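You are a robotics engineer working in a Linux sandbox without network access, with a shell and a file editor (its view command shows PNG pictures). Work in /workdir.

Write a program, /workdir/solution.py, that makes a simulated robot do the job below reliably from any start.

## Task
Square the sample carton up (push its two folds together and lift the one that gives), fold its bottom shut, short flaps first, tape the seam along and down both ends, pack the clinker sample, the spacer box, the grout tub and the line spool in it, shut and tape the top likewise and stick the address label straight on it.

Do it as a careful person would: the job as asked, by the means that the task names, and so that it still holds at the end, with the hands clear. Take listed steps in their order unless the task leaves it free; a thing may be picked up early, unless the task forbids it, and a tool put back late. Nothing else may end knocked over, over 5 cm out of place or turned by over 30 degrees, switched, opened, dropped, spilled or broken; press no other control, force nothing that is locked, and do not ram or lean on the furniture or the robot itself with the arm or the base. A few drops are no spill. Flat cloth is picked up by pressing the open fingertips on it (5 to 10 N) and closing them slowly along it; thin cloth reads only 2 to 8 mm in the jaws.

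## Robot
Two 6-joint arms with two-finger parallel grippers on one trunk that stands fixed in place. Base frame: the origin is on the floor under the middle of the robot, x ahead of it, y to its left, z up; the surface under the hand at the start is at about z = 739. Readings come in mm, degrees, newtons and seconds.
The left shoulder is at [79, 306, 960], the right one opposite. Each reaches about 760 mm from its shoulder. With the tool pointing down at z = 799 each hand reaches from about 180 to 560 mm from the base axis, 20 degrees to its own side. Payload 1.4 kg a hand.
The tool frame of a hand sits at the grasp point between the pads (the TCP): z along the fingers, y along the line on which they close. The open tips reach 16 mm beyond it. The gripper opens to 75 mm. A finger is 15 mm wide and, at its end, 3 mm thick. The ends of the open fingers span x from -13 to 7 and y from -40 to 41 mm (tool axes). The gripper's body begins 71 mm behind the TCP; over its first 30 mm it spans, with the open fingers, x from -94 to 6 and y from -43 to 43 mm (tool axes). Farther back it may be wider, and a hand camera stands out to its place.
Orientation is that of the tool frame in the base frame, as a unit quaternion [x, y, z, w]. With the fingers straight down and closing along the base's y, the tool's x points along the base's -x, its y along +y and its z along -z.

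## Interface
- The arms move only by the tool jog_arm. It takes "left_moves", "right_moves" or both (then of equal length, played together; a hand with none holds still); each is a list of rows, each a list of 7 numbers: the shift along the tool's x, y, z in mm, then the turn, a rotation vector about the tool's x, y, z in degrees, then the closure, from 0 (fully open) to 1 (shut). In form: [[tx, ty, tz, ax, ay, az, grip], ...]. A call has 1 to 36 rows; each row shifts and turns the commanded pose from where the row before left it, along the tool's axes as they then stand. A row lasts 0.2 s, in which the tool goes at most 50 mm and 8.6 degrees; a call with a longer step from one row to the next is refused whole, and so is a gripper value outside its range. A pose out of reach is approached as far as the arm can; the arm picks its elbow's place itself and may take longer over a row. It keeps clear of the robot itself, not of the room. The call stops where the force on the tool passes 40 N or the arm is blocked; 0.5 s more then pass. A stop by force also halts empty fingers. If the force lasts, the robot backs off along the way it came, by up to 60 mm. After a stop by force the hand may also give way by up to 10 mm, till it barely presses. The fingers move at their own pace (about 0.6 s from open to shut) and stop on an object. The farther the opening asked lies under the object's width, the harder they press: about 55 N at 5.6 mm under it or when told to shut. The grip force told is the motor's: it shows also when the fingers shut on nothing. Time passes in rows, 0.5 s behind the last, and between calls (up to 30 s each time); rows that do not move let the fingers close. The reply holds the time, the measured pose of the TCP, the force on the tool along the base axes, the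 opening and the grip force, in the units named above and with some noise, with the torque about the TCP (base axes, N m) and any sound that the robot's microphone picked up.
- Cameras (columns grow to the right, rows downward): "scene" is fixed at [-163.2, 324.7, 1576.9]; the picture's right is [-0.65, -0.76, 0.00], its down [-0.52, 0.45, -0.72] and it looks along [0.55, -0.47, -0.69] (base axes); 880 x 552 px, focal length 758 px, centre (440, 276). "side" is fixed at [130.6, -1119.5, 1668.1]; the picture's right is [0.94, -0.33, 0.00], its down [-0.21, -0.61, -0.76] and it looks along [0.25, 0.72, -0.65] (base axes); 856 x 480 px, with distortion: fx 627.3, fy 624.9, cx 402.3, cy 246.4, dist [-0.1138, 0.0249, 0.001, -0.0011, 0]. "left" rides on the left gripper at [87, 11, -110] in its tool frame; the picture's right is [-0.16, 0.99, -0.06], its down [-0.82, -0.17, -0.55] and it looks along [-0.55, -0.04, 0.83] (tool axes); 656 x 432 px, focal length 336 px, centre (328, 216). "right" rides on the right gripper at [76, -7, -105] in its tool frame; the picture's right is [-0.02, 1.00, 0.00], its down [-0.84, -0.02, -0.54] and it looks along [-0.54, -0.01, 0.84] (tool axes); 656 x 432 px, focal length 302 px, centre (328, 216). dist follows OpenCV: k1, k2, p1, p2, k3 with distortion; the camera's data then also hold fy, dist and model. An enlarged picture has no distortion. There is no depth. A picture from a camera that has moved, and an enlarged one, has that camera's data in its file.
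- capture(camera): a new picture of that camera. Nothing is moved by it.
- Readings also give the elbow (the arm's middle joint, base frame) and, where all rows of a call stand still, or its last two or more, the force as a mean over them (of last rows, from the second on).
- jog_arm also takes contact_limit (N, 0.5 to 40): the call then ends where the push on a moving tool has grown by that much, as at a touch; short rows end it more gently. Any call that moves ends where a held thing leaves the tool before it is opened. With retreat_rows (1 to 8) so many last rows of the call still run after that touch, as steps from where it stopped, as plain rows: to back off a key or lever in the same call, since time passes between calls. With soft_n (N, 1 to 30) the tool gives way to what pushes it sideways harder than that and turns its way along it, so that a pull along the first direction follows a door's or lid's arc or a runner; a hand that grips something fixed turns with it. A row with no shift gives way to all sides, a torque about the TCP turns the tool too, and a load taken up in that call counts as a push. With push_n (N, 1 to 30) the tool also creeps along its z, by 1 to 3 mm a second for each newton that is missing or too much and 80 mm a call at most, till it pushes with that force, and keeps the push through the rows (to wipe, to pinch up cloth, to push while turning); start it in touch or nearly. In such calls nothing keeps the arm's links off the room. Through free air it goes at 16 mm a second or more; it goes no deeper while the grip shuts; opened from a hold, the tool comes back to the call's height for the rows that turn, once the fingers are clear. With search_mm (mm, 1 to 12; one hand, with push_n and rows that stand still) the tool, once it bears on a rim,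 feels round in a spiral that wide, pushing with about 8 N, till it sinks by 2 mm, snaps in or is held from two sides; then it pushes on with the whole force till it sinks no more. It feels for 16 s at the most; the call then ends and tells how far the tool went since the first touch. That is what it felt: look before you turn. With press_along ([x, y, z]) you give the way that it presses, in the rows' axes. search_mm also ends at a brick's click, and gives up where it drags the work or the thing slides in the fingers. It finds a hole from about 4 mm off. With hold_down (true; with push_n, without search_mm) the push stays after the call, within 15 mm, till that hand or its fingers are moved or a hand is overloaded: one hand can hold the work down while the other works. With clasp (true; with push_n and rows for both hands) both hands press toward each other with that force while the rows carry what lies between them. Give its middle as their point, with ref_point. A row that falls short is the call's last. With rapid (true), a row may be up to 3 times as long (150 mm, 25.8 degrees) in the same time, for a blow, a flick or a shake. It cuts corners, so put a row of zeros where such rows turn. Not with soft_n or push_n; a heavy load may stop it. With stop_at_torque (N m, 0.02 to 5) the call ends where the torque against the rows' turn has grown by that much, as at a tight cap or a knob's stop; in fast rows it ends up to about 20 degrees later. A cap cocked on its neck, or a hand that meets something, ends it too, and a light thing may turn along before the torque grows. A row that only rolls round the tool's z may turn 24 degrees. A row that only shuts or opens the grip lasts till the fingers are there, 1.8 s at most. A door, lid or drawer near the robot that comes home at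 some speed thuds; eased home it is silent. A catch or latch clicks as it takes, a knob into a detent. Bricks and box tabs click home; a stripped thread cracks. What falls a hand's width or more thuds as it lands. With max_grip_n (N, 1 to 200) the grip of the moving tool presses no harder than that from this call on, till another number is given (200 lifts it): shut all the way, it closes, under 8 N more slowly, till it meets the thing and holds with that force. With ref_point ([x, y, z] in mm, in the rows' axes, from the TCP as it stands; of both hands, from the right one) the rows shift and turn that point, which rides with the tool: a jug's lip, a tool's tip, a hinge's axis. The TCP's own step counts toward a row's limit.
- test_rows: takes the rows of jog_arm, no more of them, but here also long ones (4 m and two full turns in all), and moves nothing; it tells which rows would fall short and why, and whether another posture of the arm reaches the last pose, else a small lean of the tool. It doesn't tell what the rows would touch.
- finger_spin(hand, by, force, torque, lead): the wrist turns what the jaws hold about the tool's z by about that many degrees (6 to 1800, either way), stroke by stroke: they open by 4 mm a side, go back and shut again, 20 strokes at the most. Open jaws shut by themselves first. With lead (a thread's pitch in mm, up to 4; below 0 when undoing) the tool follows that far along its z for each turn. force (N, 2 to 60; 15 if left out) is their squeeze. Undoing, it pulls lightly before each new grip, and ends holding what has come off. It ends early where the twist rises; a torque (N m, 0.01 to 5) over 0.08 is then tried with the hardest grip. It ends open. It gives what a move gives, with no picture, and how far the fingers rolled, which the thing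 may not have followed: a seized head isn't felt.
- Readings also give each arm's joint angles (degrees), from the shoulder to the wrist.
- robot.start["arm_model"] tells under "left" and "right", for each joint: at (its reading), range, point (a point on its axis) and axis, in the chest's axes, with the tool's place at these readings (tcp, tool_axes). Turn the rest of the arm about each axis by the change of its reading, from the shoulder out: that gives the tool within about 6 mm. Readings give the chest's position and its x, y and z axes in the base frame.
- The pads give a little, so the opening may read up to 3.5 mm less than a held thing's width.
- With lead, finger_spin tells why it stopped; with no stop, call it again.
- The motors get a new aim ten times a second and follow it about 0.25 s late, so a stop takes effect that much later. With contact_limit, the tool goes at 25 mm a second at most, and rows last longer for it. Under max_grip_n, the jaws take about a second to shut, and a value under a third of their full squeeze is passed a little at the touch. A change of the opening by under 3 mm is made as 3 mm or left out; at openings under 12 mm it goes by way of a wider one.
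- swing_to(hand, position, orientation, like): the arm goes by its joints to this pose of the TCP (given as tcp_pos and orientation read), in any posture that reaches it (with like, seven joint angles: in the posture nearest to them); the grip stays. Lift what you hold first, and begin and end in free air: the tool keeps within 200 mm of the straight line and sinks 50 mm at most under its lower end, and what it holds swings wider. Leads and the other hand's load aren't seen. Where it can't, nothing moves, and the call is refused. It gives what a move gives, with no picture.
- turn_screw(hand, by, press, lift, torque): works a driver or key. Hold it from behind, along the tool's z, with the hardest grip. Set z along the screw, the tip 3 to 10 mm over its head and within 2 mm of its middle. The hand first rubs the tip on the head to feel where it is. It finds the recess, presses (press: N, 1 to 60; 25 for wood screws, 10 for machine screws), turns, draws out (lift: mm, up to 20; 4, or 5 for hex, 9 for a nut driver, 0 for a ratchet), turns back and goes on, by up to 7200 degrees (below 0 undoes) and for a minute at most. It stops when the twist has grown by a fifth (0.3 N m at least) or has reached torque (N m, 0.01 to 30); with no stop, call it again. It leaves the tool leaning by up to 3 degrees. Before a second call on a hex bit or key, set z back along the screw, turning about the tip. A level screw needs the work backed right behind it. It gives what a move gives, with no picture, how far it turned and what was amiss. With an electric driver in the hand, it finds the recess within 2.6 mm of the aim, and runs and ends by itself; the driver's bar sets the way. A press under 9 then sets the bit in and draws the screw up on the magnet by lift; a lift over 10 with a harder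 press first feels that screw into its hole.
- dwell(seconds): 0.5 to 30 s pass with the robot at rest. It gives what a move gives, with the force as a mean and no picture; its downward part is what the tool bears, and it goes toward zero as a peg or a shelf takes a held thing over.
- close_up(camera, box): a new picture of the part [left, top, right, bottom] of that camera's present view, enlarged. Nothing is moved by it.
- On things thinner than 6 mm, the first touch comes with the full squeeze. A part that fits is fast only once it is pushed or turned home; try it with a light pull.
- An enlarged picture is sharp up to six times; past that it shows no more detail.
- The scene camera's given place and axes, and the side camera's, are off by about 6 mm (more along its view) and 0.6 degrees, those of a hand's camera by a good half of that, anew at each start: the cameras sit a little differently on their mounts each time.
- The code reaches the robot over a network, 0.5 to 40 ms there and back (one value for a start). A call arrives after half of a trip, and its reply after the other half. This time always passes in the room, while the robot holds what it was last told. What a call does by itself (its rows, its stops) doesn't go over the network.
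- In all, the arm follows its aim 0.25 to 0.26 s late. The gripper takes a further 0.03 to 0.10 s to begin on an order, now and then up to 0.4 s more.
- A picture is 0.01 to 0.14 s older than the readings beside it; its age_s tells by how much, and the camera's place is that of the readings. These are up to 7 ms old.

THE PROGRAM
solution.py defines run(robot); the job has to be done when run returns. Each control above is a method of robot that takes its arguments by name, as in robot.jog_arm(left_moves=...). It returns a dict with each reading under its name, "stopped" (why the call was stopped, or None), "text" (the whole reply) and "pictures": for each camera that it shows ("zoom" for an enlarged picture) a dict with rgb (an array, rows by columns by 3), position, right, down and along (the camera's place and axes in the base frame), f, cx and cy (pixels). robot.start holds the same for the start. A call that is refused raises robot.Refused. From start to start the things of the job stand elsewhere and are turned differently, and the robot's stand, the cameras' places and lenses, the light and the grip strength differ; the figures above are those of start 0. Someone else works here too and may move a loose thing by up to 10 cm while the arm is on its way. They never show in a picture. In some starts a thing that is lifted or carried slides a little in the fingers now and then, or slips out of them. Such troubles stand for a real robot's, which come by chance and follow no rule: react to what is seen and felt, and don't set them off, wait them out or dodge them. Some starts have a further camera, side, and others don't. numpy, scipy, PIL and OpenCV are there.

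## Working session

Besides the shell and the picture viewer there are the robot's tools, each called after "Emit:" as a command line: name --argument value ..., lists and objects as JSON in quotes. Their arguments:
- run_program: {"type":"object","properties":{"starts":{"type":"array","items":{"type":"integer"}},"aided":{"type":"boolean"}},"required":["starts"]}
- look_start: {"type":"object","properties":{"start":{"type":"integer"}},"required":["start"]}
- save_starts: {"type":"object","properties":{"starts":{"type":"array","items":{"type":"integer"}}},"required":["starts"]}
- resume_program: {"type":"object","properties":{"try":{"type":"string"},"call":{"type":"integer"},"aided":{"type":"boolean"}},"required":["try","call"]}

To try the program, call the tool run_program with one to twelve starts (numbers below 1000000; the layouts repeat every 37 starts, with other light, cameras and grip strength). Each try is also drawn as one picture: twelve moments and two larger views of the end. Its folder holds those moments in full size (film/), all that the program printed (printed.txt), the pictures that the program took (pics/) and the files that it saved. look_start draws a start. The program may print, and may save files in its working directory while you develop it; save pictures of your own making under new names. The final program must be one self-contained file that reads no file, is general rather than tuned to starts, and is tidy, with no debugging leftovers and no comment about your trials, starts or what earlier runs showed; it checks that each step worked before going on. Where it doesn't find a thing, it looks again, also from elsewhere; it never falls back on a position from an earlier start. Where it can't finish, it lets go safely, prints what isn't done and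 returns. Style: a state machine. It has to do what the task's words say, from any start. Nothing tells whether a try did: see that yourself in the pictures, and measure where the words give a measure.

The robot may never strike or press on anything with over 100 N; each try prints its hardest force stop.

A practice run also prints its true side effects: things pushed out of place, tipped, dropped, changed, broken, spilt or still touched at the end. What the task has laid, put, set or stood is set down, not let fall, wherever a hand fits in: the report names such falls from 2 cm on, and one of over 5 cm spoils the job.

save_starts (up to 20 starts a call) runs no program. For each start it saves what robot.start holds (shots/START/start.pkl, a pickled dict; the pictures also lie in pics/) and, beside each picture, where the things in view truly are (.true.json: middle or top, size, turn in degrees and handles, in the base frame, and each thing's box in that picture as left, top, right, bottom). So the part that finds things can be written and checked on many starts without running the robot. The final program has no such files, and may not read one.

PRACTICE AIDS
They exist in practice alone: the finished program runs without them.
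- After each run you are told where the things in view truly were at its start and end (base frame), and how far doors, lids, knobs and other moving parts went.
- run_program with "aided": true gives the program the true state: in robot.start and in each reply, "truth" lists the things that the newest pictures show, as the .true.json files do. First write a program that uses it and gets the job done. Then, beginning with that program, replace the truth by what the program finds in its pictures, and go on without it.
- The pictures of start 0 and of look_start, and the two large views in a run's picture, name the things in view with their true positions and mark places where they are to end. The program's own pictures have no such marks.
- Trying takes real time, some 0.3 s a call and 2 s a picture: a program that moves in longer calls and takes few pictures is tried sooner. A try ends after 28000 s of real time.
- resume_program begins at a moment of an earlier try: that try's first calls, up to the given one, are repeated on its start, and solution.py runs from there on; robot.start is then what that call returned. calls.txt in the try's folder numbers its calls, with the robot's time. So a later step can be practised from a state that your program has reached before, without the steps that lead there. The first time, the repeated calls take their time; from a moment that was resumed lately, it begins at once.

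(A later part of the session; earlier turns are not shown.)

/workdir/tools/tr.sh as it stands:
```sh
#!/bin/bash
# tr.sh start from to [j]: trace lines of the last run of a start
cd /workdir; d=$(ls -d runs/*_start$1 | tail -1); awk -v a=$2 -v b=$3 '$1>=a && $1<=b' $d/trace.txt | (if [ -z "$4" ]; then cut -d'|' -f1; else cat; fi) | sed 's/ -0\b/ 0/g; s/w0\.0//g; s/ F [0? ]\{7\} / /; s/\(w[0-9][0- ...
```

```bash
cd /workdir && cat src/i_scene.py exp/job.py; cat tools/sum.sh
```

```text
# ---------------------------------------------------------------- the scene

LINE_OF_SIGHT = unit((-0.3, 0, 0.95))


class Scene:
    """Where the things are, as last seen, and the ways to look at them."""

    def __init__(self, rig):
        self.rig, self.places, self.views = rig, {}, []
        self.carton = self.edge = None

    def note(self, name, place, floor=0.0):
        self.places[name] = vec(*place)
        self.rig.things[name] = [block.moved(pose(floor * Z)) for block in KINDS[name].shape(*place)]
        if name == CARTON:
            self.carton = Carton(*place, True, False, 2)

    def note_carton(self, carton):
        self.carton, self.rig.things[CARTON] = carton, carton.blocks()

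    def survey(self):
        """Look over the bench from many sides, calibrate on these views and find the bench in them."""
        rig, views, postures = self.rig, [], []
        rig.things = {"unseen": [Block(pose((600, 0, -39)), (900, 2000, 340)), Block(pose((820, 0, 111)), (400, 2000, 500))]}
        rig.right.travel(rig.right.chain.forward(vec(*SURVEY["right"][-1])), 0)
        for hand in rig.hands:
            for joints in SURVEY[hand.side]:
                hand.travel(hand.chain.forward(vec(*joints)), 0)
                hand.move(hand.aim)
                views.append(rig.see(hand.side))
                postures.append([rig.left.joints, rig.right.joints])
        for y in (130, -200, -530):
            views += rig.close_ups(vec(480, y, 0), 270)
        calibrate(rig, views, postures + postures[-1:] * (len(views) - len(postures)))
        self.edge = placed(*scan(bench_edge, (), np.arange(-14, 14, 0.5), views,
                                 lambda grid: (abs(grid[..., 1] + 200) < 3) & (grid[..., 0] < 430))[0])
        self.note_bench()
        return views

    def note_bench(self):
        """The bench counts as a little lower than it is; a slanted wall stands for all that is at its back."""
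        backdrop = self.edge @ pose((400, 0, 0), rot(35 * Y)) @ pose((100, 0, 150))
        self.rig.things = {"bench": [Block(self.edge @ pose((400, 0, -60)), (800, 2000, 100))],
                           "backdrop": [Block(backdrop, (200, 2000, 400))]}

    def clear_of(self, points, *but):
        """How far each point is from the nearest known thing on the bench."""
        blocks = self.rig.obstacles("bench", "backdrop", *but)
        return np.min([np.full(points.shape[:-1], 999.0), *(block.distance(points) for block in blocks)], axis=0)

    def find(self, name, views, radius=math.inf, least=0.35):
        """Look for a thing in these views within a radius of its last place; tell whether it was found."""
        kind, last = KINDS[name], self.places.get(name)
        sizes = kind.sizes if last is None else last[3:]
        spread = [4, 4, 0.7 * np.ptp(kind.yaws[:2]), *(0.06 * (last is None) * size for size in sizes)]
        others = self.rig.obstacles("bench", "backdrop", name)

        def allowed(grid):
            coarse = self.clear_of(grid[::4, ::4] + 15 * Z, name) > 5
            near = True if last is None else np.linalg.norm(grid[..., :2] - last[:2], axis=-1) < radius
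            return cv2.resize(np.uint8(coarse), grid.shape[1::-1]) * near * (apply(inverse(self.edge), grid)[..., 0] > 0)

        def fitted(guess):
            middle = vec(*guess[:2], 20)
            nearest = sorted((view for view in views if view.frames(middle)), key=lambda view: view.scale(middle))
            return fit(kind.shape, [*guess, *sizes], spread, nearest[:6], others)

        def fits():
            if last is not None:
                yield fitted(last[:3])
            yield from map(fitted, scan(kind.shape, sizes, kind.yaws, views, allowed))

        best, quality = best_of(fits(), lambda result: result[1], math.inf if last is None else 0.45)
        self.quality = quality
        if quality > least:
            self.note(name, best[0])
        return quality > least

    def review(self, names):
        """Note which of these things new pictures plainly show elsewhere; tell whether there are any."""
        views, moved = self.glance(vec(450, -170, 20), 400), False
        for name in names:
            last, carton = self.places[name], self.carton
            if self.find(name, views, 130, 0.42) and norm(self.places[name][:2] - last[:2]) > 9:
                moved = True
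            else:
                self.note(name, last)
                self.carton = carton
        return moved

    def viewpoint(self, hand, point, distance, turn=0):
        """A free pose from which the hand's camera looks at a point."""
        bearing = hand.bearing(point) + turn
        poses = (pose(point, pointing(bearing + aside, pitch)) @ pose(-hand.camera[:3, 3] - far * distance * LINE_OF_SIGHT)
                 for far in (1, 1.3, 0.85) for aside in (0, -25, 25, -50, 50) for pitch in (15, 30, 0, 45))
        return choose(poses, lambda tool: min(hand.margin([tool]), ball_clearance(hand.sweep([tool]), hand.other.body())),
                      "look at the work", enough=30, least=10)

    def look(self, hand, point, distance=330, turn=0):
        hand.travel(self.viewpoint(hand, point, distance, turn))
        hand.move(hand.aim)
        return self.rig.see(hand.side)

    def locate(self, name, hand):
        """Find a thing again, first from where the hand is and then from elsewhere; tell how far it has moved."""
        last = self.places.get(name, vec(460, 300 * hand.way - 100))
        middle = vec(*last[:2], 20)
        views = [self.rig.see(hand.side), *self.rig.close_ups(middle, 250)]
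        for turn, radius in ((0, 130), (35, 160), (-35, 250), (None, math.inf)):
            if self.find(name, views, radius):
                return norm(self.places[name][:2] - last[:2])
            if turn is not None:
                views.append(self.look(hand, middle, 380, turn))
        raise Trouble(f"the {name} is not to be seen")

    def glance(self, centre, radius):
        """New pictures from where the hands are and from the fixed cameras."""
        return [*(self.rig.see(side) for side in SIDES), *self.rig.close_ups(centre, radius)]

    def track(self, shift=6.0, turn=2.5, corner=0.0, flaps=0.0, unknown=(), rivals=()):
        """Correct the carton's state by new pictures and tell whether it was found.

        The numbers tell how unsure each part of the state is; unknown flaps may stand at any angle;
        rivals are quite other states that it may be in.
        """
        self.views = self.glance(self.carton.frame[:3, 3], 260)
        spread = vec(shift, shift, turn, corner, flaps, flaps, flaps, flaps)
        cartons = [self.carton, *rivals]
        carton, quality = self.best_fit(cartons, spread)
        if quality < 0.38:
            offsets = itertools.product(range(-120, 121, 48), range(-120, 121, 48), (0, -20, 20))
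            starts = (start.moved(start.place + offset) for offset, start in itertools.product(offsets, cartons))
            carton, quality = self.best_fit([carton, self.best_fit(starts, (16, 16, 8, 0, 0, 0, 0, 0))[0]], spread)
        self.quality = quality
        if quality > 0.28:
            self.note_carton(carton)
            for k in unknown:
                self.expect({k: self.flap_angle(k)})
        return quality > 0.28

    def best_fit(self, cartons, spread):
        """Of some guesses at the carton, the one that can be fitted best to the last views, fitted, and how well."""
        others = self.rig.obstacles("bench", "backdrop", CARTON)

        def fitted(old):
            def carton_at(x, y, yaw, corner, *flaps):
                return Carton(x, y, yaw, old.lying, old.sealed, corner, flaps)

            state, quality = fit(lambda *state: carton_at(*state).blocks(), (*old.place, old.corner, *old.flaps), spread, self.views, others)
            return carton_at(*state), quality

        return max(map(fitted, cartons), key=lambda result: result[1])

    def flap_angle(self, k, benefit=0.08):
        """The angle at which a flap shows best; the expected one has the benefit of the doubt."""
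        others = self.carton.blocks()
        del others[k]
        fits = (fit(lambda angle: [self.carton.flap(k, angle)], [start], [2], self.views, others) for start in range(0, 91, 6))
        return max((quality + benefit * (abs(angle - self.carton.flaps[k]) < 12), angle) for (angle,), quality in fits)[1]

    def contrast(self, spot, aside):
        """How much a spot of the carton stands out from the card on both sides of it in the last views; None if unseen."""
        points = apply(self.carton.frame, np.outer((-1, 0, 1), aside)[:, None] + np.outer(range(-6, 7, 3), X) + spot)
        colours = [contrasts(view.colours(points)).mean(1) for view in self.views
                   if in_sight(view, points.reshape(-1, 3), self.rig.obstacles("bench", "backdrop")).all()]
        return max((min(norm(middle - one), norm(middle - other)) for one, middle, other in colours), default=None)

    def covered(self, spots, aside):
        """For each of the spots that is in sight, whether something other than card shows there."""
        return [value > 0.075 for value in (self.contrast(spot, aside) for spot in spots) if value is not None]

    def tape_shows(self):
        """Whether the last views show tape along the seam, and whether on the end walls, as far as these are in sight."""
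        top = self.covered([(0, y, TOP + 2) for y in range(-90, 91, 30)], 45 * X)
        return 2 * sum(top) > len(top), all(self.covered([(0, y, 28) for y in (-END - 3, END + 3)], 45 * X))

    def label_shows(self):
        return any(self.covered([(x, y, TOP + 2) for x in (-40, -55) for y in (-20, 0, 20)], 85 * Y))

    def label_place(self, expected, spread):
        """The label's middle and turn (x, y, yaw) on the carton, as the last views show it near a pose."""
        def blocks(*miss):
            return [Block(expected @ pose(miss[:3], rot(miss[3:])), (76, 114, 1))]

        miss, quality = fit(blocks, np.zeros(6), spread, self.views)
        seen_label(self, expected, miss, quality, blocks(*miss))
        miss *= quality > 0.3
        return vec(*(inverse(self.carton.frame) @ blocks(*miss)[0].frame)[:2, 3], miss[5])

    def read_flaps(self):
        """Take the angles of all flaps from the last views; what lies under a folded flap or under tape is shut."""
        self.expect(dict.fromkeys(range(4), 90))
        if not self.tape_shows()[0]:
            self.expect({k: self.flap_angle(k, 0) for k in (FRONT, BACK)})
        if self.carton.flaps[2:].max() < 22:
            self.expect({k: self.flap_angle(k, 0) for k in (LEFT, RIGHT)})

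    def expect(self, angles):
        """Take some flaps (number: angle) to stand otherwise."""
        old = self.carton
        self.note_carton(Carton(*old.place, old.lying, old.sealed, old.corner, [angles.get(*flap) for flap in enumerate(old.flaps)]))

# ---- dev logging
STOP=None; STRICT=False; GAUGE=[np.eye(4)]; LAST={}; NPIC=[0]
def oracle(T):
    P={k[14:]:v for k,v in T.items() if k.startswith('sample carton ')}
    th=[P[k]['now'] if k!='back wall' else 180-P[k]['now'] for k in P if k.endswith('wall')]
    th=th[0] if th else LAST.get('th',90); LAST['th']=th
    d=vec(sin(th),-cos(th),0); n=vec(cos(th),sin(th),0)
    W={'left':(110*Y+2*n,-n),'right':(-110*Y-2*n,n),'front':(-80*d-2*X,X),'back':(80*d+2*X,-X)}
    m,w=[],[]
    if 'sample carton' in T: m+=[W['front'][0]]; w+=[T['sample carton']['centre']]
    for k,v in P.items():
        k=k.split()
        if k[0]=='inside': continue
        c,inw=W[k[0]]
        if k[1]=='wall': m+=[c,c+60*Z]; w+=[v['centre'],np.array(v['centre'])+60*np.array(v['axis'])]
        else:
            e=Z if k[1]=='bottom' else -Z; pv=c+e*(46.5 if k[0] in SIDES else 50.5); f=v['now']
            m+=[pv,pv+40*(e*cos(f)+inw*sin(f)),pv+60*np.cross(e,inw)]; w+=[v['pivot'],v['centre'],np.array(v['pivot'])+60*np.array(v['axis'])]
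    if len(m)<3: return None,th,{}
    m,w=np.array(m),np.array(w,float); A=Rotation.align_vectors(w-w.mean(0),m-m.mean(0))[0].as_matrix()
    return GAUGE[0]@pose(w.mean(0)-A@m.mean(0),A),th,{k[:-5]:v['now'] for k,v in P.items() if k.endswith('flap')}
def true_place(n):
    t=TRUTH.get({'tape gun':'red tape gun','spare roll':'spare tape roll','label feeder':'address label'}.get(n,n))
    if t is None: return np.zeros(3)
    p=vec(*t['centre']); yaw=t['yaw']
    if n=='tape gun': p=np.array(t['handles'][0])+rot(yaw*Z)@vec(128,24,0)
    if n in('sample carton','label feeder'): yaw+=90
    return vec(*apply(GAUGE[0],p)[:2],yaw+heading(GAUGE[0][:3,0]))
def fresh(job):
    for k in [k for k in TRUTH if k.startswith('sample carton')]: del TRUTH[k]
def true_carton(job):
    B,th,F=oracle(TRUTH)
    if B is None: return None,'unseen'
    c=job.scene.carton; names=[w+' bottom' for w in ('left','right','front','back')]
    if c.sealed: B=B@pose(axes=rot(180*Y)); names=[w+' top' for w in ('left','right','back','front')]
    D=inverse(c.frame)@B
    return B,f"d{I(D[:3,3])}{I(turn_of(D))} W{th:.0f} F "+' '.join('%.0f'%F[n] if n in F else '?' for n in names)
def probe(job,tag,pic=False):
    if OFFLINE or not TRUTH: return
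    rig=job.rig; fresh(job); v=rig.close_ups(job.scene.carton.frame[:3,3],230) if pic else rig.see('scene'); B,s=true_carton(job)
    if pic: shot(tag,[cv2.resize(w.rgb,(400,400*w.rgb.shape[0]//w.rgb.shape[1])) for w in v][:1])
    c=job.scene.carton.frame if B is None else B
    H=[f"{h.side[0].upper()}{I(apply(inverse(c)@h.tool,TIP))}f{I(h.force@c[:3,:3])}w{h.width:.1f}" for h in rig.hands if norm(h.tool[:3,3]-c[:3,3])<290]
    if job.porter.under_way and job.porter.under_way.name==GUN:
        G=inverse(c)@rig.right.tool@inverse(shifted(LAST.get('grip',WORKING_GRIP),-29*Z)); H=H[:1]+['roller'+I(apply(G,ROLLER)),'lean %.0f'%atan2(-G[1,0],-G[2,0]),'f'+I(rig.right.force@c[:3,:3])]
    if s==LAST.get('s'): s=''
    else: LAST['s']=s
    print(' ',rig.robot._n,tag,s,*H,rig.heard[LAST.get('h',0):]); LAST['h']=len(rig.heard)
def shot(tag,ims):
    NPIC[0]+=1; sheet(ims,'p%02d_%s.png'%(NPIC[0],tag),len(ims))
def wrap_method(cls,name):
    def deco(f):
        old=getattr(cls,name); new=functools.wraps(old)(lambda *a,**k:f(old,*a,**k)); setattr(cls,name,new)
    return deco
@wrap_method(Scene,'track')
def _(old,self,*a,**k):
    fresh(JOB); ok=old(self,*a,**k); c=self.carton
    print(' ',self.rig.robot._n,'track',I(c.place),'W%.0f'%c.corner,I(c.flaps),'q%.2f'%self.quality,'| true',true_carton(JOB)[1] if TRUTH else '')
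    shot('track',[overlay(v,c.blocks(),260) for v in self.views]); save('p%02d'%NPIC[0],dict(views=self.views,carton=c,truth=dict(TRUTH),gauge=GAUGE[0],things=self.rig.things))
    return ok
@wrap_method(Scene,'find')
def _(old,self,name,views,*a):
    first=name not in self.places; was=self.places.get(name); ok=old(self,name,views,*a)
    if (not first or not ok) and not(len(a)>1 and (not ok or norm(self.places[name][:2]-was[:2])<9)):
        e=self.places[name][:3]-true_place(name) if TRUTH and ok else np.zeros(3); e[2]=wrap(e[2],180)*(len(KINDS[name].yaws)>1)
        print(' ',self.rig.robot._n,'find',name,I(self.places.get(name,[])[:3]),'q%.2f'%self.quality,'err',I(e))
        if not ok or norm(e)>5: NPIC[0]+=1; save('f%02d'%NPIC[0],dict(views=views,name=name,places=self.places,edge=self.edge,things=self.rig.things,truth=dict(TRUTH),gauge=GAUGE[0]))
    return ok
@wrap_method(Porter,'put')
def _(old,self,t):
    old(self,t)
    if t.site.floor and TRUTH and not OFFLINE:
        TRUTH.pop(t.name,0); self.rig.see(t.hand.side); u=TRUTH.get(t.name); c=self.scene.carton
        print('  put',t.name,'m%d'%t.margin,u and I(apply(inverse(c.frame)@GAUGE[0],u['centre']))+' yaw %d'%wrap(u['yaw']-c.place[2]+90,180))
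class Halt(Exception): pass
def staged(name):
    @wrap_method(Job,name)
    def _(old,self):
        if name==STOP or (name+'2'==STOP and self.scene.carton.sealed): raise Halt
        print(self.rig.robot._n,name.upper())
        try: out=old(self)
        except Trouble as t:
            import traceback; print('  at','>'.join(f.name for f in traceback.extract_tb(t.__traceback__) if f.name not in('run','_','<lambda>','move','<genexpr>')))
            if OFFLINE or STRICT: print(t); raise Halt(t)
            if self.scene.carton: probe(self,'trouble',True)
            raise
        if name=='survey' and TRUTH and not OFFLINE:
            N=[n for n in (*LOADS,CARTON,FEEDER,'spare roll') if n in self.scene.places and (n!='spare roll' or 'spare tape roll' in TRUTH)]
            a=np.array([[*true_place(n)[:2],0] for n in N]); b=np.array([[*self.scene.places[n][:2],0] for n in N]); a0,b0=a-a.mean(0),b-b.mean(0)
            A=rot(atan2(np.cross(a0,b0)[:,2].sum(),(a0*b0).sum())*Z); GAUGE[0]=pose(b.mean(0)-A@a.mean(0)-TRUTH['spacer box']['foot_top_z'][0]*Z,A)
            print('  gauge',I(b.mean(0)-a.mean(0)),'%.1f'%heading(A[:,0]),'resid %.1f'%np.abs(a0@A.T-b0).max(),'W',self.work_place,list(self.rig.fixed))
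        return out
for _n in 'recover realign hold_shut survey clear draw square stand ready_gun fold_short fold_long tape lay_gun tip_over pack peel_label stick_label tidy'.split():
    if hasattr(Job,_n): staged(_n)
def run(robot):
    global JOB
    JOB=Job(robot)
    try: JOB.run()
    except Halt as h:
        if OFFLINE and h.args: raise h.args[0]

_tr=[None]
@wrap_method(Rig,'jog')
def _(old,self,rows,options):
    try: return old(self,rows,options)
    finally:
        if not OFFLINE:
            if _tr[0] is None: _tr[0]=open('trace.txt','w')
            f=sys._getframe(); N=[]
            while f: N+=[f.f_code.co_name]*(f.f_code.co_name not in('_','<lambda>','run','move','<module>')); f=f.f_back
            s=''; T={t['name']:t for t in self.last}; c=JOB.scene.carton; B=np.eye(4)
            if c is not None:
                B=c.frame
                if any(k.startswith('sample carton') for k in T):
                    fresh(JOB); TRUTH.update(T); s=true_carton(JOB)[1]
            H=[f"{h.side[0].upper()}{I(apply(inverse(B)@h.tool,TIP))}e{I((h.tool-p[-1][1].tool)[:3,3]@B[:3,:3])}f{I(h.force@B[:3,:3])}w{h.width:.1f}" for h,p in rows.items()]
            builtins.print(self.robot._n-1,'<'.join(N[:2]),*H,s,self.heard[LAST.get('t',0):],'|',*[I(h.joints)+I(h.model.solve(p[-1][0])[0]) for h,p in rows.items()],file=_tr[0],flush=True); LAST['t']=len(self.heard)
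def seen_slip(porter,name,slip,q,views,blocks,hand,grip):
    t=TRUTH.get({'tape gun':'red tape gun'}.get(name,name)); s=''; LAST['grip']=grip@pose(slip[:3],rot(slip[3:]))
    if t: s=I(apply(grip@inverse(hand.tool)@GAUGE[0],t['centre']))+''.join(I(apply(grip@inverse(hand.tool)@GAUGE[0],h)) for h in t.get('handles',[]))
    print('  slip',name,I(slip),'q%.2f'%q,'true centre',s); shot('slip',[overlay(v,blocks,260) for v in views])
@wrap_method(Scene,'tape_shows')
def _(old,self):
    if OFFLINE: return True,True
    f=lambda c:'-' if c is None else str(min(9,int(c*40)))
    print('  tape',*(''.join(f(self.contrast((0,y,z),45*X)) for z in range(45,-20,-5)) for y in (END+3,-END-3)),old(self)); return old(self)

def seen_label(scene,expected,miss,q,blocks):
    t=TRUTH.get('address label'); s=t and I(apply(inverse(expected)@GAUGE[0],t['centre']))+' yaw %d tilt %s'%(wrap(t['yaw']+heading(GAUGE[0][:3,0])-scene.carton.place[2],180),t.get('tilt'))
    print('  label',I(miss),'q%.2f'%q,'true',s); shot('label',[overlay(v,blocks,260) for v in scene.views])
#!/bin/bash
# brief of the last run_program call: troubles and checks only
cd /workdir; n=${1:-$(ls runs | tail -1 | cut -d_ -f1)}; for d in runs/${n}_*; do echo "== $d"; grep -E '^  at |Trouble|Not done|carton is packed|>> #|Error|^  (tape|label|put) |REALIGN' $d/log.txt | sed 's/Trouble in trying to /! /; s/  put \([a-z]*\) [a-z]*/ \1/; s/ yaw / /' | cut -c1-170 | awk '/^ [a-z]/{printf "%s",$0;next}{print}'; done
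```

```bash
cd /workdir && grep -n "" runs/085_start1/log.txt | sed -n '/put clinker/,$p' | cut -c1-200 | head -40; echo; grep -n "" runs/085_start2/log.txt | sed -n '/put clinker/,$p' | cut -c1-200 | head -14; grep -n "take" runs/085_start1/trace.txt | tail -14 | cut -c1-120
```

```text
67:  put clinker sample m3 (-33 22 -34) yaw 0
68:  878 track (471 -195 27) W91 (-1 -1 2 0) q0.39 | true d(1 1 -2)(0 0 1) W91 F -2 0 -1 -2
69:878 PACK
70:  891 find spacer box (498 144 111) q0.55 err (2 -1 1)
71:  902 find spacer box (498 145 111) q0.59 err (2 -1 1)
72:  at pack>bring>take>jog
73:  920 trouble d(1 1 -2)(0 0 1) W91 F -2 ? ? -2 
74:Trouble in trying to pack the spacer box: stopped in row 5 (right hand): the held thing left the tool; the commanded pose is now the measured one
75:920 RECOVER
76:  929 find spacer box (502 146 110) q0.56 err (-1 0 -1)
77:  942 track (470 -193 28) W91 (-2 -2 0 -2) q0.43 | true d(1 -2 -2)(0 0 0) W91 F -2 0 -1 -2
78:942 REALIGN
79:  968 track (490 -198 35) W91 (-2 -2 0 -2) q0.41 | true d(-1 -3 -2)(0 0 0) W91 F -2 0 2 -1
80:968 PACK
81:  981 find spacer box (503 145 109) q0.54 err (0 -2 -2)
82:  at pack>bring>take
83:  1001 trouble d(-1 -3 -2)(0 0 0) W91 F -2 ? ? -1 
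84:Trouble in trying to pack the spacer box: the right hand did not get the spacer box
85:1001 RECOVER
86:  1017 track (490 -199 34) W91 (-2 -2 2 -2) q0.45 | true d(0 -2 -2)(0 0 0) W91 F -2 0 2 -1
87:1017 PACK
88:  1026 find spacer box (509 149 108) q0.55 err (0 -1 -1)
89:  1037 find spacer box (508 149 106) q0.54 err (-1 -1 -3)
90:  at pack>bring>take
91:  1057 trouble d(0 -2 -2)(0 0 0) W91 F -2 ? ? -1 
92:Trouble in trying to pack the spacer box: the right hand did not get the spacer box
93:1057 RECOVER
94:  1073 track (489 -199 34) W91 (-2 -2 2 -2) q0.45 | true d(1 -2 -2)(0 0 0) W91 F -2 0 2 -1
95:1073 PACK
96:  1086 find spacer box (515 152 106) q0.53 err (1 -1 -1)
97:  1093 find spacer box (514 151 107) q0.57 err (0 -2 1)
98:  at pack>bring>take
99:  1113 trouble d(1 -2 -2)(0 0 0) W91 F -2 ? ? -1 
100:Trouble in trying to pack the spacer box: the right hand did not get the spacer box
101:1113 RECOVER
102:  1129 track (489 -200 34) W91 (-1 -2 1 -3) q0.45 | true d(1 -2 -2)(0 0 0) W91 F -2 0 2 -1
103:1129 PACK
104:  1138 find spacer box (518 155 104) q0.57 err (-1 -1 -4)
105:  at pack>bring>take
106:  1158 trouble  

126:  put clinker sample m4 (-30 24 -34) yaw 1
127:  1091 track (446 -247 29) W89 (-2 2 2 -1) q0.50 | true d(0 2 -2)(0 0 0) W89 F 0 0 1 -2
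128:1091 PACK
129:  1102 find spacer box (486 96 114) q0.58 err (0 1 0)
130:  at pack>bring>take
131:  1122 trouble d(0 2 -2)(0 0 0) W89 F 0 ? ? -2 
132:Trouble in trying to pack the spacer box: the right hand did not get the spacer box
133:1122 RECOVER
134:  1138 track (446 -247 29) W89 (-1 0 2 -2) q0.49 | true d(0 2 -2)(0 0 0) W89 F 0 0 1 -2
135:1138 PACK
136:  1151 find spacer box (486 96 114) q0.29 err (0 0 0)
137:  1156 find spacer box (492 101 112) q0.35 err (6 2 1)
138:  1167 find spacer box (492 101 112) q0.30 err (0 0 0)
139:  1172 find spacer box (493 101 112) q0.35 err (7 1 1)
374:909 <genexpr><take R(178 286 -43)e(-7 -1 0)f(-1 -1 8)w65.9 d(1 1 -2)(0 0 1) W91 F -2 ? ? -2  | (41 73 42 47 89 110)(
378:917 <genexpr><take R(188 285 4)e(3 -2 -24)f(4 1 0)w29.0 d(1 1 -2)(0 0 1) W91 F -2 ? ? -2  | (40 70 38 51 89 110)(41 
402:982 <genexpr><take R(209 272 -3)e(-2 1 -6)f(-4 0 0)w65.9 d(-1 -3 -2)(0 0 0) W91 F -2 ? ? -1  | (41 66 49 42 92 111)(
405:988 <genexpr><take R(212 271 -39)e(0 0 3)f(-2 -1 4)w65.9 d(-1 -3 -2)(0 0 0) W91 F -2 ? ? -1  | (41 70 51 36 92 112)(
410:998 <genexpr><take R(210 269 24)e(-2 -2 -4)f(-3 0 0)w65.1 d(-1 -3 -2)(0 0 0) W91 F -2 ? ? -1  | (41 65 46 47 91 111)
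424:1038 <genexpr><take R(217 272 -1)e(0 -1 -3)f(2 1 0)w65.9 d(0 -2 -2)(0 0 0) W91 F -2 ? ? -1  | (42 68 44 44 93 114)(4
427:1044 <genexpr><take R(218 275 -38)e(0 2 4)f(1 0 1)w65.9 d(0 -2 -2)(0 0 0) W91 F -2 ? ? -1  | (42 71 48 38 93 115)(42
432:1054 <genexpr><take R(218 272 27)e(0 -1 -1)f(7 1 -1)w65.9 d(0 -2 -2)(0 0 0) W91 F -2 ? ? -1  | (42 67 41 49 93 114)(
446:1094 <genexpr><take R(222 272 -1)e(-1 0 -4)f(-6 -1 1)w65.9 d(1 -2 -2)(0 0 0) W91 F -2 ? ? -1  | (41 71 39 47 92 112)
449:1100 <genexpr><take R(223 272 -39)e(-1 -1 3)f(-5 -1 2)w65.9 d(1 -2 -2)(0 0 0) W91 F -2 ? ? -1  | (41 73 44 39 92 112
454:1110 <genexpr><take R(224 271 29)e(0 -1 1)f(-6 0 0)w65.7 d(1 -2 -2)(0 0 0) W91 F -2 ? ? -1  | (41 70 34 52 92 112)(4
464:1139 <genexpr><take R(232 274 7)e(2 1 4)f(-5 0 0)w65.7 d(1 -2 -2)(0 0 0) W91 F -2 ? ? -1  | (42 73 34 50 94 116)(42 
467:1145 <genexpr><take R(250 274 2)e(19 1 43)f(-5 -2 6)w65.7 d(1 -2 -2)(0 0 0) W91 F -2 ? ? -1  | (42 74 36 42 94 116)(
472:1155 <genexpr><take R(221 273 19)e(-8 0 -8)f(5 1 0)w65.9 d(1 -2 -2)(0 0 0) W91 F -2 ? ? -1  | (42 73 29 56 94 116)(4
```

```bash
cd /workdir && cat runs/085_start0/log.txt | cut -c1-170 | head -60; ls runs/085_start0 | head -5; ls runs/085_start1 | tr '\n' ' '
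```

```text
1 SURVEY
  gauge (-9 6 0) 0.8 resid 1.2 W (470, -225, 32) ['scene', 'side']
121 CLEAR
  130 find tape gun (521 -577 63) q0.59 err (-2 1 -1)
  161 find tape gun (475 -655 31) q0.58 err (0 2 -1)
161 CLEAR
161 DRAW
  178 drawn (-1 4 -5)(-3 -1 1) d(0 -4 -54)(-4 0 0) W2 F 0 -0 ? 0 L(3 156 -6)f(5 0 3)w0.0 R(7 -75 -12)f(7 1 5)w0.0 
  187 find sample carton (420 -243 19) q0.59 err (-2 0 0)
  goal (425 -240 20)
187 CLEAR
187 SQUARE
  230 span -81.4 d(0 -11 0)(1 0 0) W2 F 0 0 0 0 L(4 183 10)f(1 1 0)w0.0 R(93 -80 8)f(1 -1 -2)w0.0 
  239 over d(-77 -94 -1)(0 0 0) W2 F 0 ? 0 0 R(100 96 2)f(0 0 0)w0.0 
  251 track (418 -238 19) W90 (0 0 0 0) q0.23 | true d(-77 -94 -1)(0 0 0) W2 F 0 0 0 0
  at square>inspect>follow
  253 trouble d(-77 -94 -1)(0 0 0) W2 F 0 0 0 0 
Trouble in trying to square the carton up: the carton is not as expected
253 RECOVER
  267 track (422 -252 19) W2 (1 0 0 0) q0.60 | true d(1 1 -1)(0 0 0) W2 F 0 0 0 0
  274 find sample carton (422 -253 19) q0.60 err (-1 -1 0)
274 CLEAR
274 SQUARE
  321 span -107.4 d(0 -17 -2)(-1 0 0) W2 F 0 0 0 0 L(9 183 3)f(1 3 3)w0.0 R(88 -58 18)f(-1 -2 -2)w0.0 
  330 over d(-77 -102 -2)(-1 0 0) W2 F 0 ? 0 0 R(102 105 9)f(0 -1 -1)w0.0 
  342 track (420 -248 19) W90 (0 0 0 0) q0.24 | true d(-77 -102 -1)(-1 0 0) W2 F 0 0 0 0
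  at square>inspect>follow
  344 trouble d(-77 -102 -1)(-1 0 0) W2 F 0 0 0 0 
Trouble in trying to square the carton up: the carton is not as expected
344 RECOVER
  358 track (429 -269 19) W2 (1 1 -1 0) q0.61 | true d(1 1 -1)(0 0 0) W2 F 0 0 0 0
  365 find sample carton (428 -269 19) q0.59 err (-1 -1 0)
365 CLEAR
365 SQUARE
  at square>jog
  405 trouble d(0 9 1)(-1 0 0) W2 F 0 -0 0 ? L(-5 191 -2)f(0 1 1)w0.0 R(8 -199 -17)f(-1 -2 0)w0.0 
Trouble in trying to square the carton up: stopped in row 6 (right hand): the arm was blocked; the commanded pose is now the measured one
405 RECOVER
  425 track (430 -267 17) W2 (2 1 -2 1) q0.58 | true d(0 0 0)(0 0 0) W2 F 0 -0 0 0
  432 find sample carton (429 -267 17) q0.57 err (-1 -1 0)
432 CLEAR
432 SQUARE
  479 span -123.3 d(0 -20 -1)(-1 0 0) W2 F 0 0 -0 0 L(11 185 5)f(-1 0 0)w0.0 R(83 -41 24)f(1 -2 0)w0.0 
  488 over d(-77 -105 -2)(-1 0 0) W2 F 0 ? -0 0 R(101 111 10)f(0 0 0)w0.0 
  500 track (427 -263 17) W90 (0 0 0 0) q0.23 | true d(-77 -105 -1)(-1 0 0) W2 F 0 0 -0 0
  at square>inspect>follow
  502 trouble d(-77 -105 -1)(-1 0 0) W2 F 0 0 -0 0 
Trouble in trying to square the carton up: the carton is not as expected
502 RECOVER
  516 track (436 -287 16) W2 (2 0 -2 1) q0.60 | true d(0 1 -1)(0 0 0) W2 F 0 0 -0 0
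  523 find sample carton (435 -287 16) q0.59 err (-2 -1 0)
523 CLEAR
523 DRAW
  538 drawn (-3 7 -6)(1 2 1) d(0 24 -20)(-1 0 0) W2 F 0 -0 0 0 L(2 158 50)f(7 -4 1)w0.0 R(6 -73 -9)f(8 -1 2)w0.0 
  547 find sample carton (448 -260 15) q0.60 err (-1 -1 0)
  goal (445 -260 16)
547 CLEAR
547 SQUARE
  596 span -1.1 d(47 22 1)(-1 0 0) W38 F 0 -0 0 0 L(-54 173 4)f(5 7 1)w0.0 R(52 -171 -4)f(5 -9 0)w0.0 
  605 over d(-23 58 -5)(1 0 0) W135 F ? -0 0 0 R(62 -57 3)f(7 -1 1)w0.0 
calls.txt
film
film.png
log.txt
p01.pkl
calls.txt film film.png log.txt p01.pkl p01_track.png p02.pkl p02_track.png p03.pkl p03_track.png p04.pkl p04_track.png p05.pkl p05_track.png p06.pkl p06_track.png p07.pkl p07_track.png p08_slip.png p09.pkl p09_track.png p10.pkl p10_track.png p11.pkl p11_track.png p12.pkl p12_track.png p13.pkl p13_track.png p14.pkl p14_track.png p15_trouble.png p16.pkl p16_track.png p17.pkl p17_track.png p18_trouble.png p19.pkl p19_track.png p20_trouble.png p21.pkl p21_track.png p22_trouble.png p23.pkl p23_track.png p24_trouble.png pics printed.txt solution.py trace.txt 
```

```bash
cd /workdir && tools/tr.sh 1 903 1000 | cut -c1-90 | grep -v travel | head -30; tools/tr.sh 2 1103 1122 | cut -c1-90; sed -n '60,200p' runs/085_start0/log.txt | cut -c1-130 | grep -v "^  [0-9]* \(find\|stick\|edge\|end\|cut\|iron\|back\|front\|both\|out\|shut\)" | tail -42
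```

```text
903 <genexpr><take R(177 287 -16)e(-8 0 -18)f(0 0 0)w65 d(1 1 -2)(0 0 1) W91 F -2 ? ? -2  
905 <genexpr><settle R(176 286 -16)e(-8 -1 -18)f(3 1 0)w65 d(1 1 -2)(0 0 1) W91 F -2 ? ? -
907 <genexpr><settle R(177 286 -12)e(-8 -1 -15)f(-1 0 0)w65 d(1 1 -2)(0 0 1) W91 F -2 ? ? 
909 <genexpr><take R(178 286 -43)e(-7 -1 0)f(-1 -1 8)w65 d(1 1 -2)(0 0 1) W91 F -2 ? ? -2 
911 <genexpr><settle R(179 286 -43)e(-6 -1 0)f(-4 -1 5)w65 d(1 1 -2)(0 0 1) W91 F -2 ? ? -
913 <genexpr><settle R(178 287 -43)e(-7 0 0)f(-2 -1 8)w65 d(1 1 -2)(0 0 1) W91 F -2 ? ? -2
915 <genexpr><grip R(186 289 -43)e(0 1 0)f(-2 0 5)w54 d(1 1 -2)(0 0 1) W91 F -2 ? ? -2  
917 <genexpr><take R(188 285 4)e(3 -2 -24)f(4 1 0)w29 d(1 1 -2)(0 0 1) W91 F -2 ? ? -2  
921 <genexpr><back_off R(191 286 6)e(3 1 2)f(5 1 0)w10 d(1 1 -2)(0 0 1) W91 F -2 ? ? -2  
923 <genexpr><back_off R(167 283 79)e(1 1 0)f(2 0 -1) d(1 1 -2)(0 0 1) W91 F -2 ? -1 -2  
925 <genexpr><back_off L(96 626 138)e(4 0 -1)f(-1 -1 -1)w59 d(1 1 -2)(0 0 1) W91 F -2 ? -1
937 <genexpr><inspect R(-175 -30 219)e(-1 1 -1)f(0 0 -1)w75 d(1 1 -2)(0 0 1) W91 F -2 0 -1
945 <genexpr><reach L(-81 89 41)e(-5 -3 2)f(-1 2 1)w75 d(1 -2 -2)(0 0 0) W91 F -2 ? 4 -2  
947 <genexpr><settle L(-78 89 40)e(-2 -3 1)f(-2 1 2)w75 d(1 -2 -2)(0 0 0) W91 F -2 ? 6 -2 
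949 <genexpr><settle L(-78 90 40)e(-2 -3 1)f(-2 1 1)w75 d(1 -2 -2)(0 0 0) W91 F -2 ? 6 -2 
953 <genexpr><reach R(-82 -91 32)e(0 1 0)f(-1 -1 1)w75 d(1 -2 -2)(0 0 0) W91 F -2 0 6 ?  
955 <genexpr><realign L(-76 53 41)e(-2 -6 2)f(-1 9 -1)w75 R(-60 -102 32)e(2 0 0)f(1 -4 -1)
957 <genexpr><realign L(-102 82 70)e(0 1 -6)f(0 0 -1)w75 R(-100 -132 51)e(0 -1 0)f(0 0 0)w
963 <genexpr><inspect R(-178 -8 220)e(-1 0 0)f(0 0 -1)w75 d(5 -4 -2)(0 0 1) W91 F -2 0 2 -
975 <genexpr><settle R(212 275 27)e(0 3 -1)f(-1 -1 -1)w75 d(-1 -3 -2)(0 0 0) W91 F -2 ? ? 
977 <genexpr><settle R(213 272 25)e(1 0 -3)f(6 1 0)w75 d(-1 -3 -2)(0 0 0) W91 F -2 ? ? -1 
982 <genexpr><take R(209 272 -3)e(-2 1 -6)f(-4 0 0)w65 d(-1 -3 -2)(0 0 0) W91 F -2 ? ? -1 
984 <genexpr><settle R(211 272 -1)e(-1 1 -4)f(-6 0 1)w65 d(-1 -3 -2)(0 0 0) W91 F -2 ? ? -
986 <genexpr><settle R(212 271 0)e(0 0 -3)f(1 0 -1)w65 d(-1 -3 -2)(0 0 0) W91 F -2 ? ? -1 
988 <genexpr><take R(212 271 -39)e(0 0 3)f(-2 -1 4)w65 d(-1 -3 -2)(0 0 0) W91 F -2 ? ? -1 
990 <genexpr><settle R(212 271 -39)e(0 0 3)f(-2 -1 4)w65 d(-1 -3 -2)(0 0 0) W91 F -2 ? ? -
992 <genexpr><settle R(212 273 -38)e(0 2 4)f(2 0 4)w65 d(-1 -3 -2)(0 0 0) W91 F -2 ? ? -1 
994 <genexpr><grip R(217 271 -38)e(4 0 4)f(0 0 2)w56 d(-1 -3 -2)(0 0 0) W91 F -2 ? ? -1  
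996 <genexpr><grip R(217 271 -39)e(5 0 4)f(-2 -1 3)w65 d(-1 -3 -2)(0 0 0) W91 F -2 ? ? -1 
998 <genexpr><take R(210 269 24)e(-2 -2 -4)f(-3 0 0)w65 d(-1 -3 -2)(0 0 0) W91 F -2 ? ? -1
1103 <genexpr><take R(213 287 -4)e(6 3 -4)f(-1 0 0)w62 d(0 2 -2)(0 0 0) W89 F 0 ? ? -2  
1105 <genexpr><settle R(213 284 -7)e(6 1 -7)f(-4 -1 0)w62 d(0 2 -2)(0 0 0) W89 F 0 ? ? -2 
1107 <genexpr><settle R(212 287 -3)e(5 3 -3)f(2 0 0)w62 d(0 2 -2)(0 0 0) W89 F 0 ? ? -2  
1109 <genexpr><take R(223 285 -11)e(15 2 34)f(-2 1 10)w62 d(0 2 -2)(0 0 0) W89 F 0 ? ? -2 
1111 <genexpr><settle R(224 285 -12)e(15 2 33)f(-2 1 12)w62 d(0 2 -2)(0 0 0) W89 F 0 ? ? -
1113 <genexpr><settle R(224 285 -12)e(16 2 32)f(-3 1 15)w62 d(0 2 -2)(0 0 0) W89 F 0 ? ? -
1115 <genexpr><grip R(223 288 -28)e(15 5 16)f(-3 0 13) d(0 2 -2)(0 0 0) W89 F 0 ? ? -2  
1117 <genexpr><grip R(247 288 -10)e(38 4 33)f(0 0 10)w62 d(0 2 -2)(0 0 0) W89 F 0 ? ? -2  
1119 <genexpr><take R(213 289 32)e(6 5 7)f(-3 -1 0)w63 d(0 2 -2)(0 0 0) W89 F 0 ? ? -2  
  1398 pressed d(4 67 -2)(0 0 -4) W88 F ? -10 4 1 R(-26 -111 49)f(-1 0 16)w33.8 
  1410 track (441 -173 30) W92 (0 -1 5 2) q0.48 | true d(0 1 -2)(0 0 0) W88 F 1 -1 4 1
1410 FOLD_SHORT
  1437 pressed d(3 -4 -2)(0 0 0) W88 F ? -7 4 1 R(-30 -107 49)f(-2 0 17)w34.2 
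  1449 track (446 -177 30) W92 (0 1 4 2) q0.47 | true d(1 2 -2)(0 0 0) W88 F 1 -1 4 1
1449 FOLD_SHORT
  1474 pressed d(0 6 -2)(0 0 0) W88 F ? -8 4 1 R(-29 -109 49)f(-2 0 16)w34.0 
  1486 track (443 -174 30) W92 (-1 1 5 2) q0.48 | true d(1 1 -2)(0 0 0) W88 F 1 -1 4 1
1486 FOLD_SHORT
  1513 pressed d(3 -1 -2)(0 0 0) W88 F ? -8 4 1 R(-31 -109 49)f(-1 -1 16)w33.7 
  1525 track (447 -175 30) W91 (-1 0 4 2) q0.48 | true d(1 2 -1)(0 0 0) W88 F 1 -1 4 1
1525 FOLD_SHORT
  1552 pressed d(0 3 -2)(0 0 0) W88 F ? -10 4 1 R(-30 -113 48)f(-1 -1 17)w33.8 
  1564 track (445 -173 30) W92 (0 1 4 2) q0.48 | true d(0 1 -2)(0 0 0) W88 F 1 -1 4 1
1564 FOLD_SHORT
  1591 pressed d(-2 0 -2)(0 0 -1) W88 F ? -9 4 1 R(-27 -110 48)f(-2 0 16)w34.4 
  1603 track (444 -176 29) W92 (-1 0 4 2) q0.46 | true d(0 2 -2)(0 0 0) W88 F 1 -1 4 1
1603 FOLD_SHORT
  1630 pressed d(2 0 -2)(0 0 0) W88 F ? -6 4 1 R(-29 -106 49)f(-2 0 15)w34.0 
  1642 track (446 -176 30) W91 (-1 1 4 2) q0.48 | true d(0 1 -2)(0 0 0) W88 F 1 -1 4 1
1642 FOLD_SHORT
  1669 pressed d(3 3 -2)(0 0 -1) W88 F ? -9 4 1 R(-30 -110 48)f(-2 -1 16)w33.7 
  1681 track (447 -173 29) W92 (-1 1 4 3) q0.47 | true d(0 1 -2)(0 0 0) W88 F 1 -1 4 1
1681 FOLD_SHORT
  1708 pressed d(-2 6 -2)(0 0 -1) W88 F ? -10 4 1 R(-29 -112 48)f(-2 0 14)w33.5 
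  1720 track (443 -170 28) W92 (-1 0 4 2) q0.47 | true d(0 1 -1)(0 0 0) W88 F 1 -1 4 1
1720 FOLD_SHORT
  1747 pressed d(0 -5 -2)(0 0 1) W88 F ? -8 4 1 R(-28 -108 49)f(-1 0 14)w34.6 
  1759 track (445 -176 29) W91 (-1 0 4 2) q0.47 | true d(0 2 -1)(0 0 0) W88 F 1 -1 4 1
1759 FOLD_SHORT
  1786 pressed d(-1 1 -2)(0 0 0) W88 F ? -8 4 1 R(-28 -109 49)f(-1 0 14)w34.4 
  1798 track (444 -176 30) W92 (-1 1 4 2) q0.47 | true d(1 1 -2)(0 0 0) W88 F 1 -1 4 1
1798 FOLD_SHORT
  1825 pressed d(0 -6 -2)(0 0 -1) W88 F ? -3 4 1 R(-25 -103 49)f(-1 0 17)w33.7 
  1837 track (447 -183 29) W91 (-1 1 4 2) q0.49 | true d(1 2 -2)(0 0 -1) W88 F 1 -0 4 1
1837 FOLD_SHORT
  1864 pressed d(-1 1 -2)(0 0 0) W88 F ? -3 4 1 R(-23 -103 49)f(0 0 16)w33.7 
  1876 track (446 -183 29) W92 (-1 1 4 2) q0.48 | true d(0 1 -2)(0 0 0) W88 F 1 -0 4 1
1876 FOLD_SHORT
  1903 pressed d(3 1 -2)(0 0 0) W88 F ? -3 4 1 R(-26 -101 49)f(-1 0 15)w34.4 
  1915 track (447 -182 29) W92 (-1 1 5 2) q0.49 | true d(1 1 -2)(0 0 0) W88 F 1 -0 4 1
Not done: shut and tape the top; stick the label on; put the tape gun back
```

```bash
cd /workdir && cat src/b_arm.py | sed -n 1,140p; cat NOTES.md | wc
```

```text
# ---------------------------------------------------------------- arm model

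class Chain:
    """Kinematics of one arm: a turntable, three parallel pitch joints, a wrist yaw and a roll."""

    USED = [0, 1, 3, 4, 5, 6]
    STIFFNESS = vec(78, 75, 75, 9.5, 9.5, 9.5)
    MASS = vec(0, 1.47, 0.98, 0.47, 0.4, 0.7)

    def __init__(self, model, chest):
        self.base = np.eye(4)
        self.at = np.array(model["at"])[self.USED]
        self.range = np.array(model["range"])[self.USED]
        self.point = np.array(model["point"])[self.USED] + chest
        self.axis = unit(np.array(model["axis"])[self.USED])
        self.tool = pose(np.array(model["tcp"]) + chest,
                         Rotation.from_matrix(np.array(model["tool_axes"]).T).as_matrix())
        upright = vec(0, 0, 90, 90, 90, 0)
        links = self.links(upright)
        self.tool = links[-1] @ self.tool
        self.point = np.array([apply(link, p) for link, p in zip(links, self.point)])
        self.axis = np.array([link[:3, :3] @ a for link, a in zip(links, self.axis)])
        self.at = upright
        self.foot = self.point[0]
        wrist = vec(self.point[5][0], self.foot[1], self.point[4][2])
        self.wrist_in_tool = apply(inverse(self.tool), wrist)
        self.wrist_drop = self.point[3][2] - wrist[2]
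        upper, fore = self.point[2] - self.point[1], self.point[3] - self.point[2]
        self.upper, self.fore = norm(upper), norm(fore)
        self.fore_lean = atan2(fore[0], fore[2])
        self.sense = np.sign([self.axis[0][2], self.axis[4][0], self.axis[5][2]])
        self.centre = np.array([self.foot, self.point[1] + upper / 2, self.point[2] + fore / 2,
                                wrist + vec(30, 0, 15), wrist, apply(self.tool, (-36, 0, -95))])

    def links(self, joints):
        """The motion of each link from the reference posture, for one posture or a stack of them."""
        change = np.radians(np.asarray(joints) - self.at)
        out, total = [], self.base
        for k, (point, axis) in enumerate(zip(self.point, self.axis)):
            twist = np.zeros((4, 4))
            twist[:3, :3] = [[0, -axis[2], axis[1]], [axis[2], 0, -axis[0]], [-axis[1], axis[0], 0]]
            twist[:3, 3] = -twist[:3, :3] @ point
            angle = change[..., k, None, None]
            total = total @ (np.eye(4) + np.sin(angle) * twist + (1 - np.cos(angle)) * (twist @ twist))
            out.append(total)
        return out

    def forward(self, joints):
        return self.links(joints)[-1] @ self.tool

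    def skeleton(self, joints):
        """The joints' axes, a point on each and the links' centres of mass."""
        links = np.array(self.links(joints))
        turned = [np.einsum("kij,kj->ki", links[:, :3, :3], v) for v in (self.axis, self.point, self.centre)]
        return turned[0], turned[1] + links[:, :3, 3], turned[2] + links[:, :3, 3]

    def droop(self, joints):
        """Degrees by which the arm's own weight turns each joint beyond its reading, through flex and play."""
        axes, points, centres = self.skeleton(joints)
        outward = np.triu(np.tile(self.MASS, (6, 1)))
        torques = np.cross(outward @ centres - outward.sum(1, keepdims=True) * points, axes)[:, 2] * 0.00981
        return vec(0, 0.05, 0.05, 0.3, 0.3, 0.3) * torques + vec(0, 0, 0, 0.13, 0.13, 0.13) * np.tanh(torques / 0.05)

    def give(self, joints, point, force):
        """Degrees by which the soft joints stay behind their command while a point of the hand exerts a force."""
        axes, points, _ = self.skeleton(joints)
        return np.degrees(np.cross(axes, point - points) @ force / 1000 / self.STIFFNESS)

    def solve(self, tool):
        """Joint angles for a tool pose, and the degrees left to the nearest limit (below 0: out of reach)."""
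        tool = inverse(self.base) @ tool
        wrist = apply(tool, self.wrist_in_tool)
        yaw = heading(wrist - self.foot)
        c, s = cos(yaw), sin(yaw)
        m = np.array([[c, s, 0], [-s, c, 0], [0, 0, 1]]) @ tool[:3, :3] @ self.tool[:3, :3].T
        side = math.degrees(math.asin(max(-1.0, min(1.0, -m[1, 2]))))
        pitch, roll = atan2(m[0, 2], m[2, 2]), atan2(m[1, 0], m[1, 1])
        out = math.hypot(*(wrist - self.foot)[:2]) - (self.point[1][0] - self.foot[0]) + self.wrist_drop * sin(pitch)
        up = wrist[2] - self.point[1][2] + self.wrist_drop * cos(pitch)
        span = math.hypot(out, up)
        beyond = max(0.0, span - self.upper - self.fore)
        bend = (span ** 2 - self.upper ** 2 - self.fore ** 2) / (2 * self.upper * self.fore)
        bend = math.degrees(math.acos(max(-1.0, min(1.0, bend))))
        shoulder = atan2(out, up) - atan2(self.fore * sin(bend), self.upper + self.fore * cos(bend))
        elbow = bend - self.fore_lean
        joints = self.at + vec(yaw * self.sense[0], shoulder, elbow, pitch - shoulder - elbow,
                               side * self.sense[1], roll * self.sense[2])
        spare = min((joints - self.range[:, 0]).min(), (self.range[:, 1] - joints).min(), bend - 12 - beyond)
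        return joints, float(spare)

    def balls(self, joints, hand):
        """The hand's balls (given in the tool frame), the wrist and the arm as balls in the base frame."""
        links = self.links(joints)
        motor = apply(self.tool, self.wrist_in_tool) + 60 * X
        parts = [(links[5] @ self.tool, hand),
                 (links[3], string_of_balls(motor, self.point[3], 30, 3)),
                 (links[2], string_of_balls(self.point[3], self.point[2] + (10, -36, 62), 33, 8)),
                 (links[1], string_of_balls(self.point[2], (self.point[1] + self.point[2]) / 2, 45, 3))]
        return np.concatenate([carried(link, balls) for link, balls in parts], axis=-2)


def string_of_balls(start, end, radius, count):
    return np.array([(*p, radius) for p in np.linspace(start, end, count)])


def carried(frame, balls):
    """Balls (x, y, z, radius) moved by a pose or by each of a stack of poses."""
    centres = balls[:, :3] @ np.swapaxes(frame[..., :3, :3], -1, -2) + frame[..., None, :3, 3]
    return np.concatenate([centres, np.broadcast_to(balls[:, 3:], (*centres.shape[:-1], 1))], axis=-1)


@functools.lru_cache(maxsize=None)
def hand_balls(width):
    """Motor, palm and fingers as balls in the tool frame."""
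    balls = [(-44, 0, z, 31) for z in (-115, -145, -175)]
    balls += [(x, y, -78, 14) for x in (-80, -44, -8) for y in (-32, 0, 32)]
    for way in (-1, 1):
        for back in (0, 0.25, 0.5, 0.75, 1):
            radius = 2 + 10 * back
            balls += [(x, way * (width / 2 + radius), 14 - 68 * back, radius)
                      for x in np.linspace(-11 - 71 * back, 7 - radius, 2 + int(2 * back))]
    return np.array(balls, float)


class Block:
    """A box, or a cylinder along its frame's z."""

    def __init__(self, frame, size, colour=None):
        """The size of a box has three numbers, that of a cylinder two."""
        self.frame, self.size, self.colour = frame, size, colour
        self.half = vec(size[0], size[-2], size[-1]) / 2
        self.rounding = self.half[0] if len(size) == 2 else 0.0

    def moved(self, motion):
        return Block(motion @ self.frame, self.size, self.colour)

    def distance(self, points):
        out = np.abs((points - self.frame[:3, 3]) @ self.frame[:3, :3]) - self.half
     76    2748   16611
```

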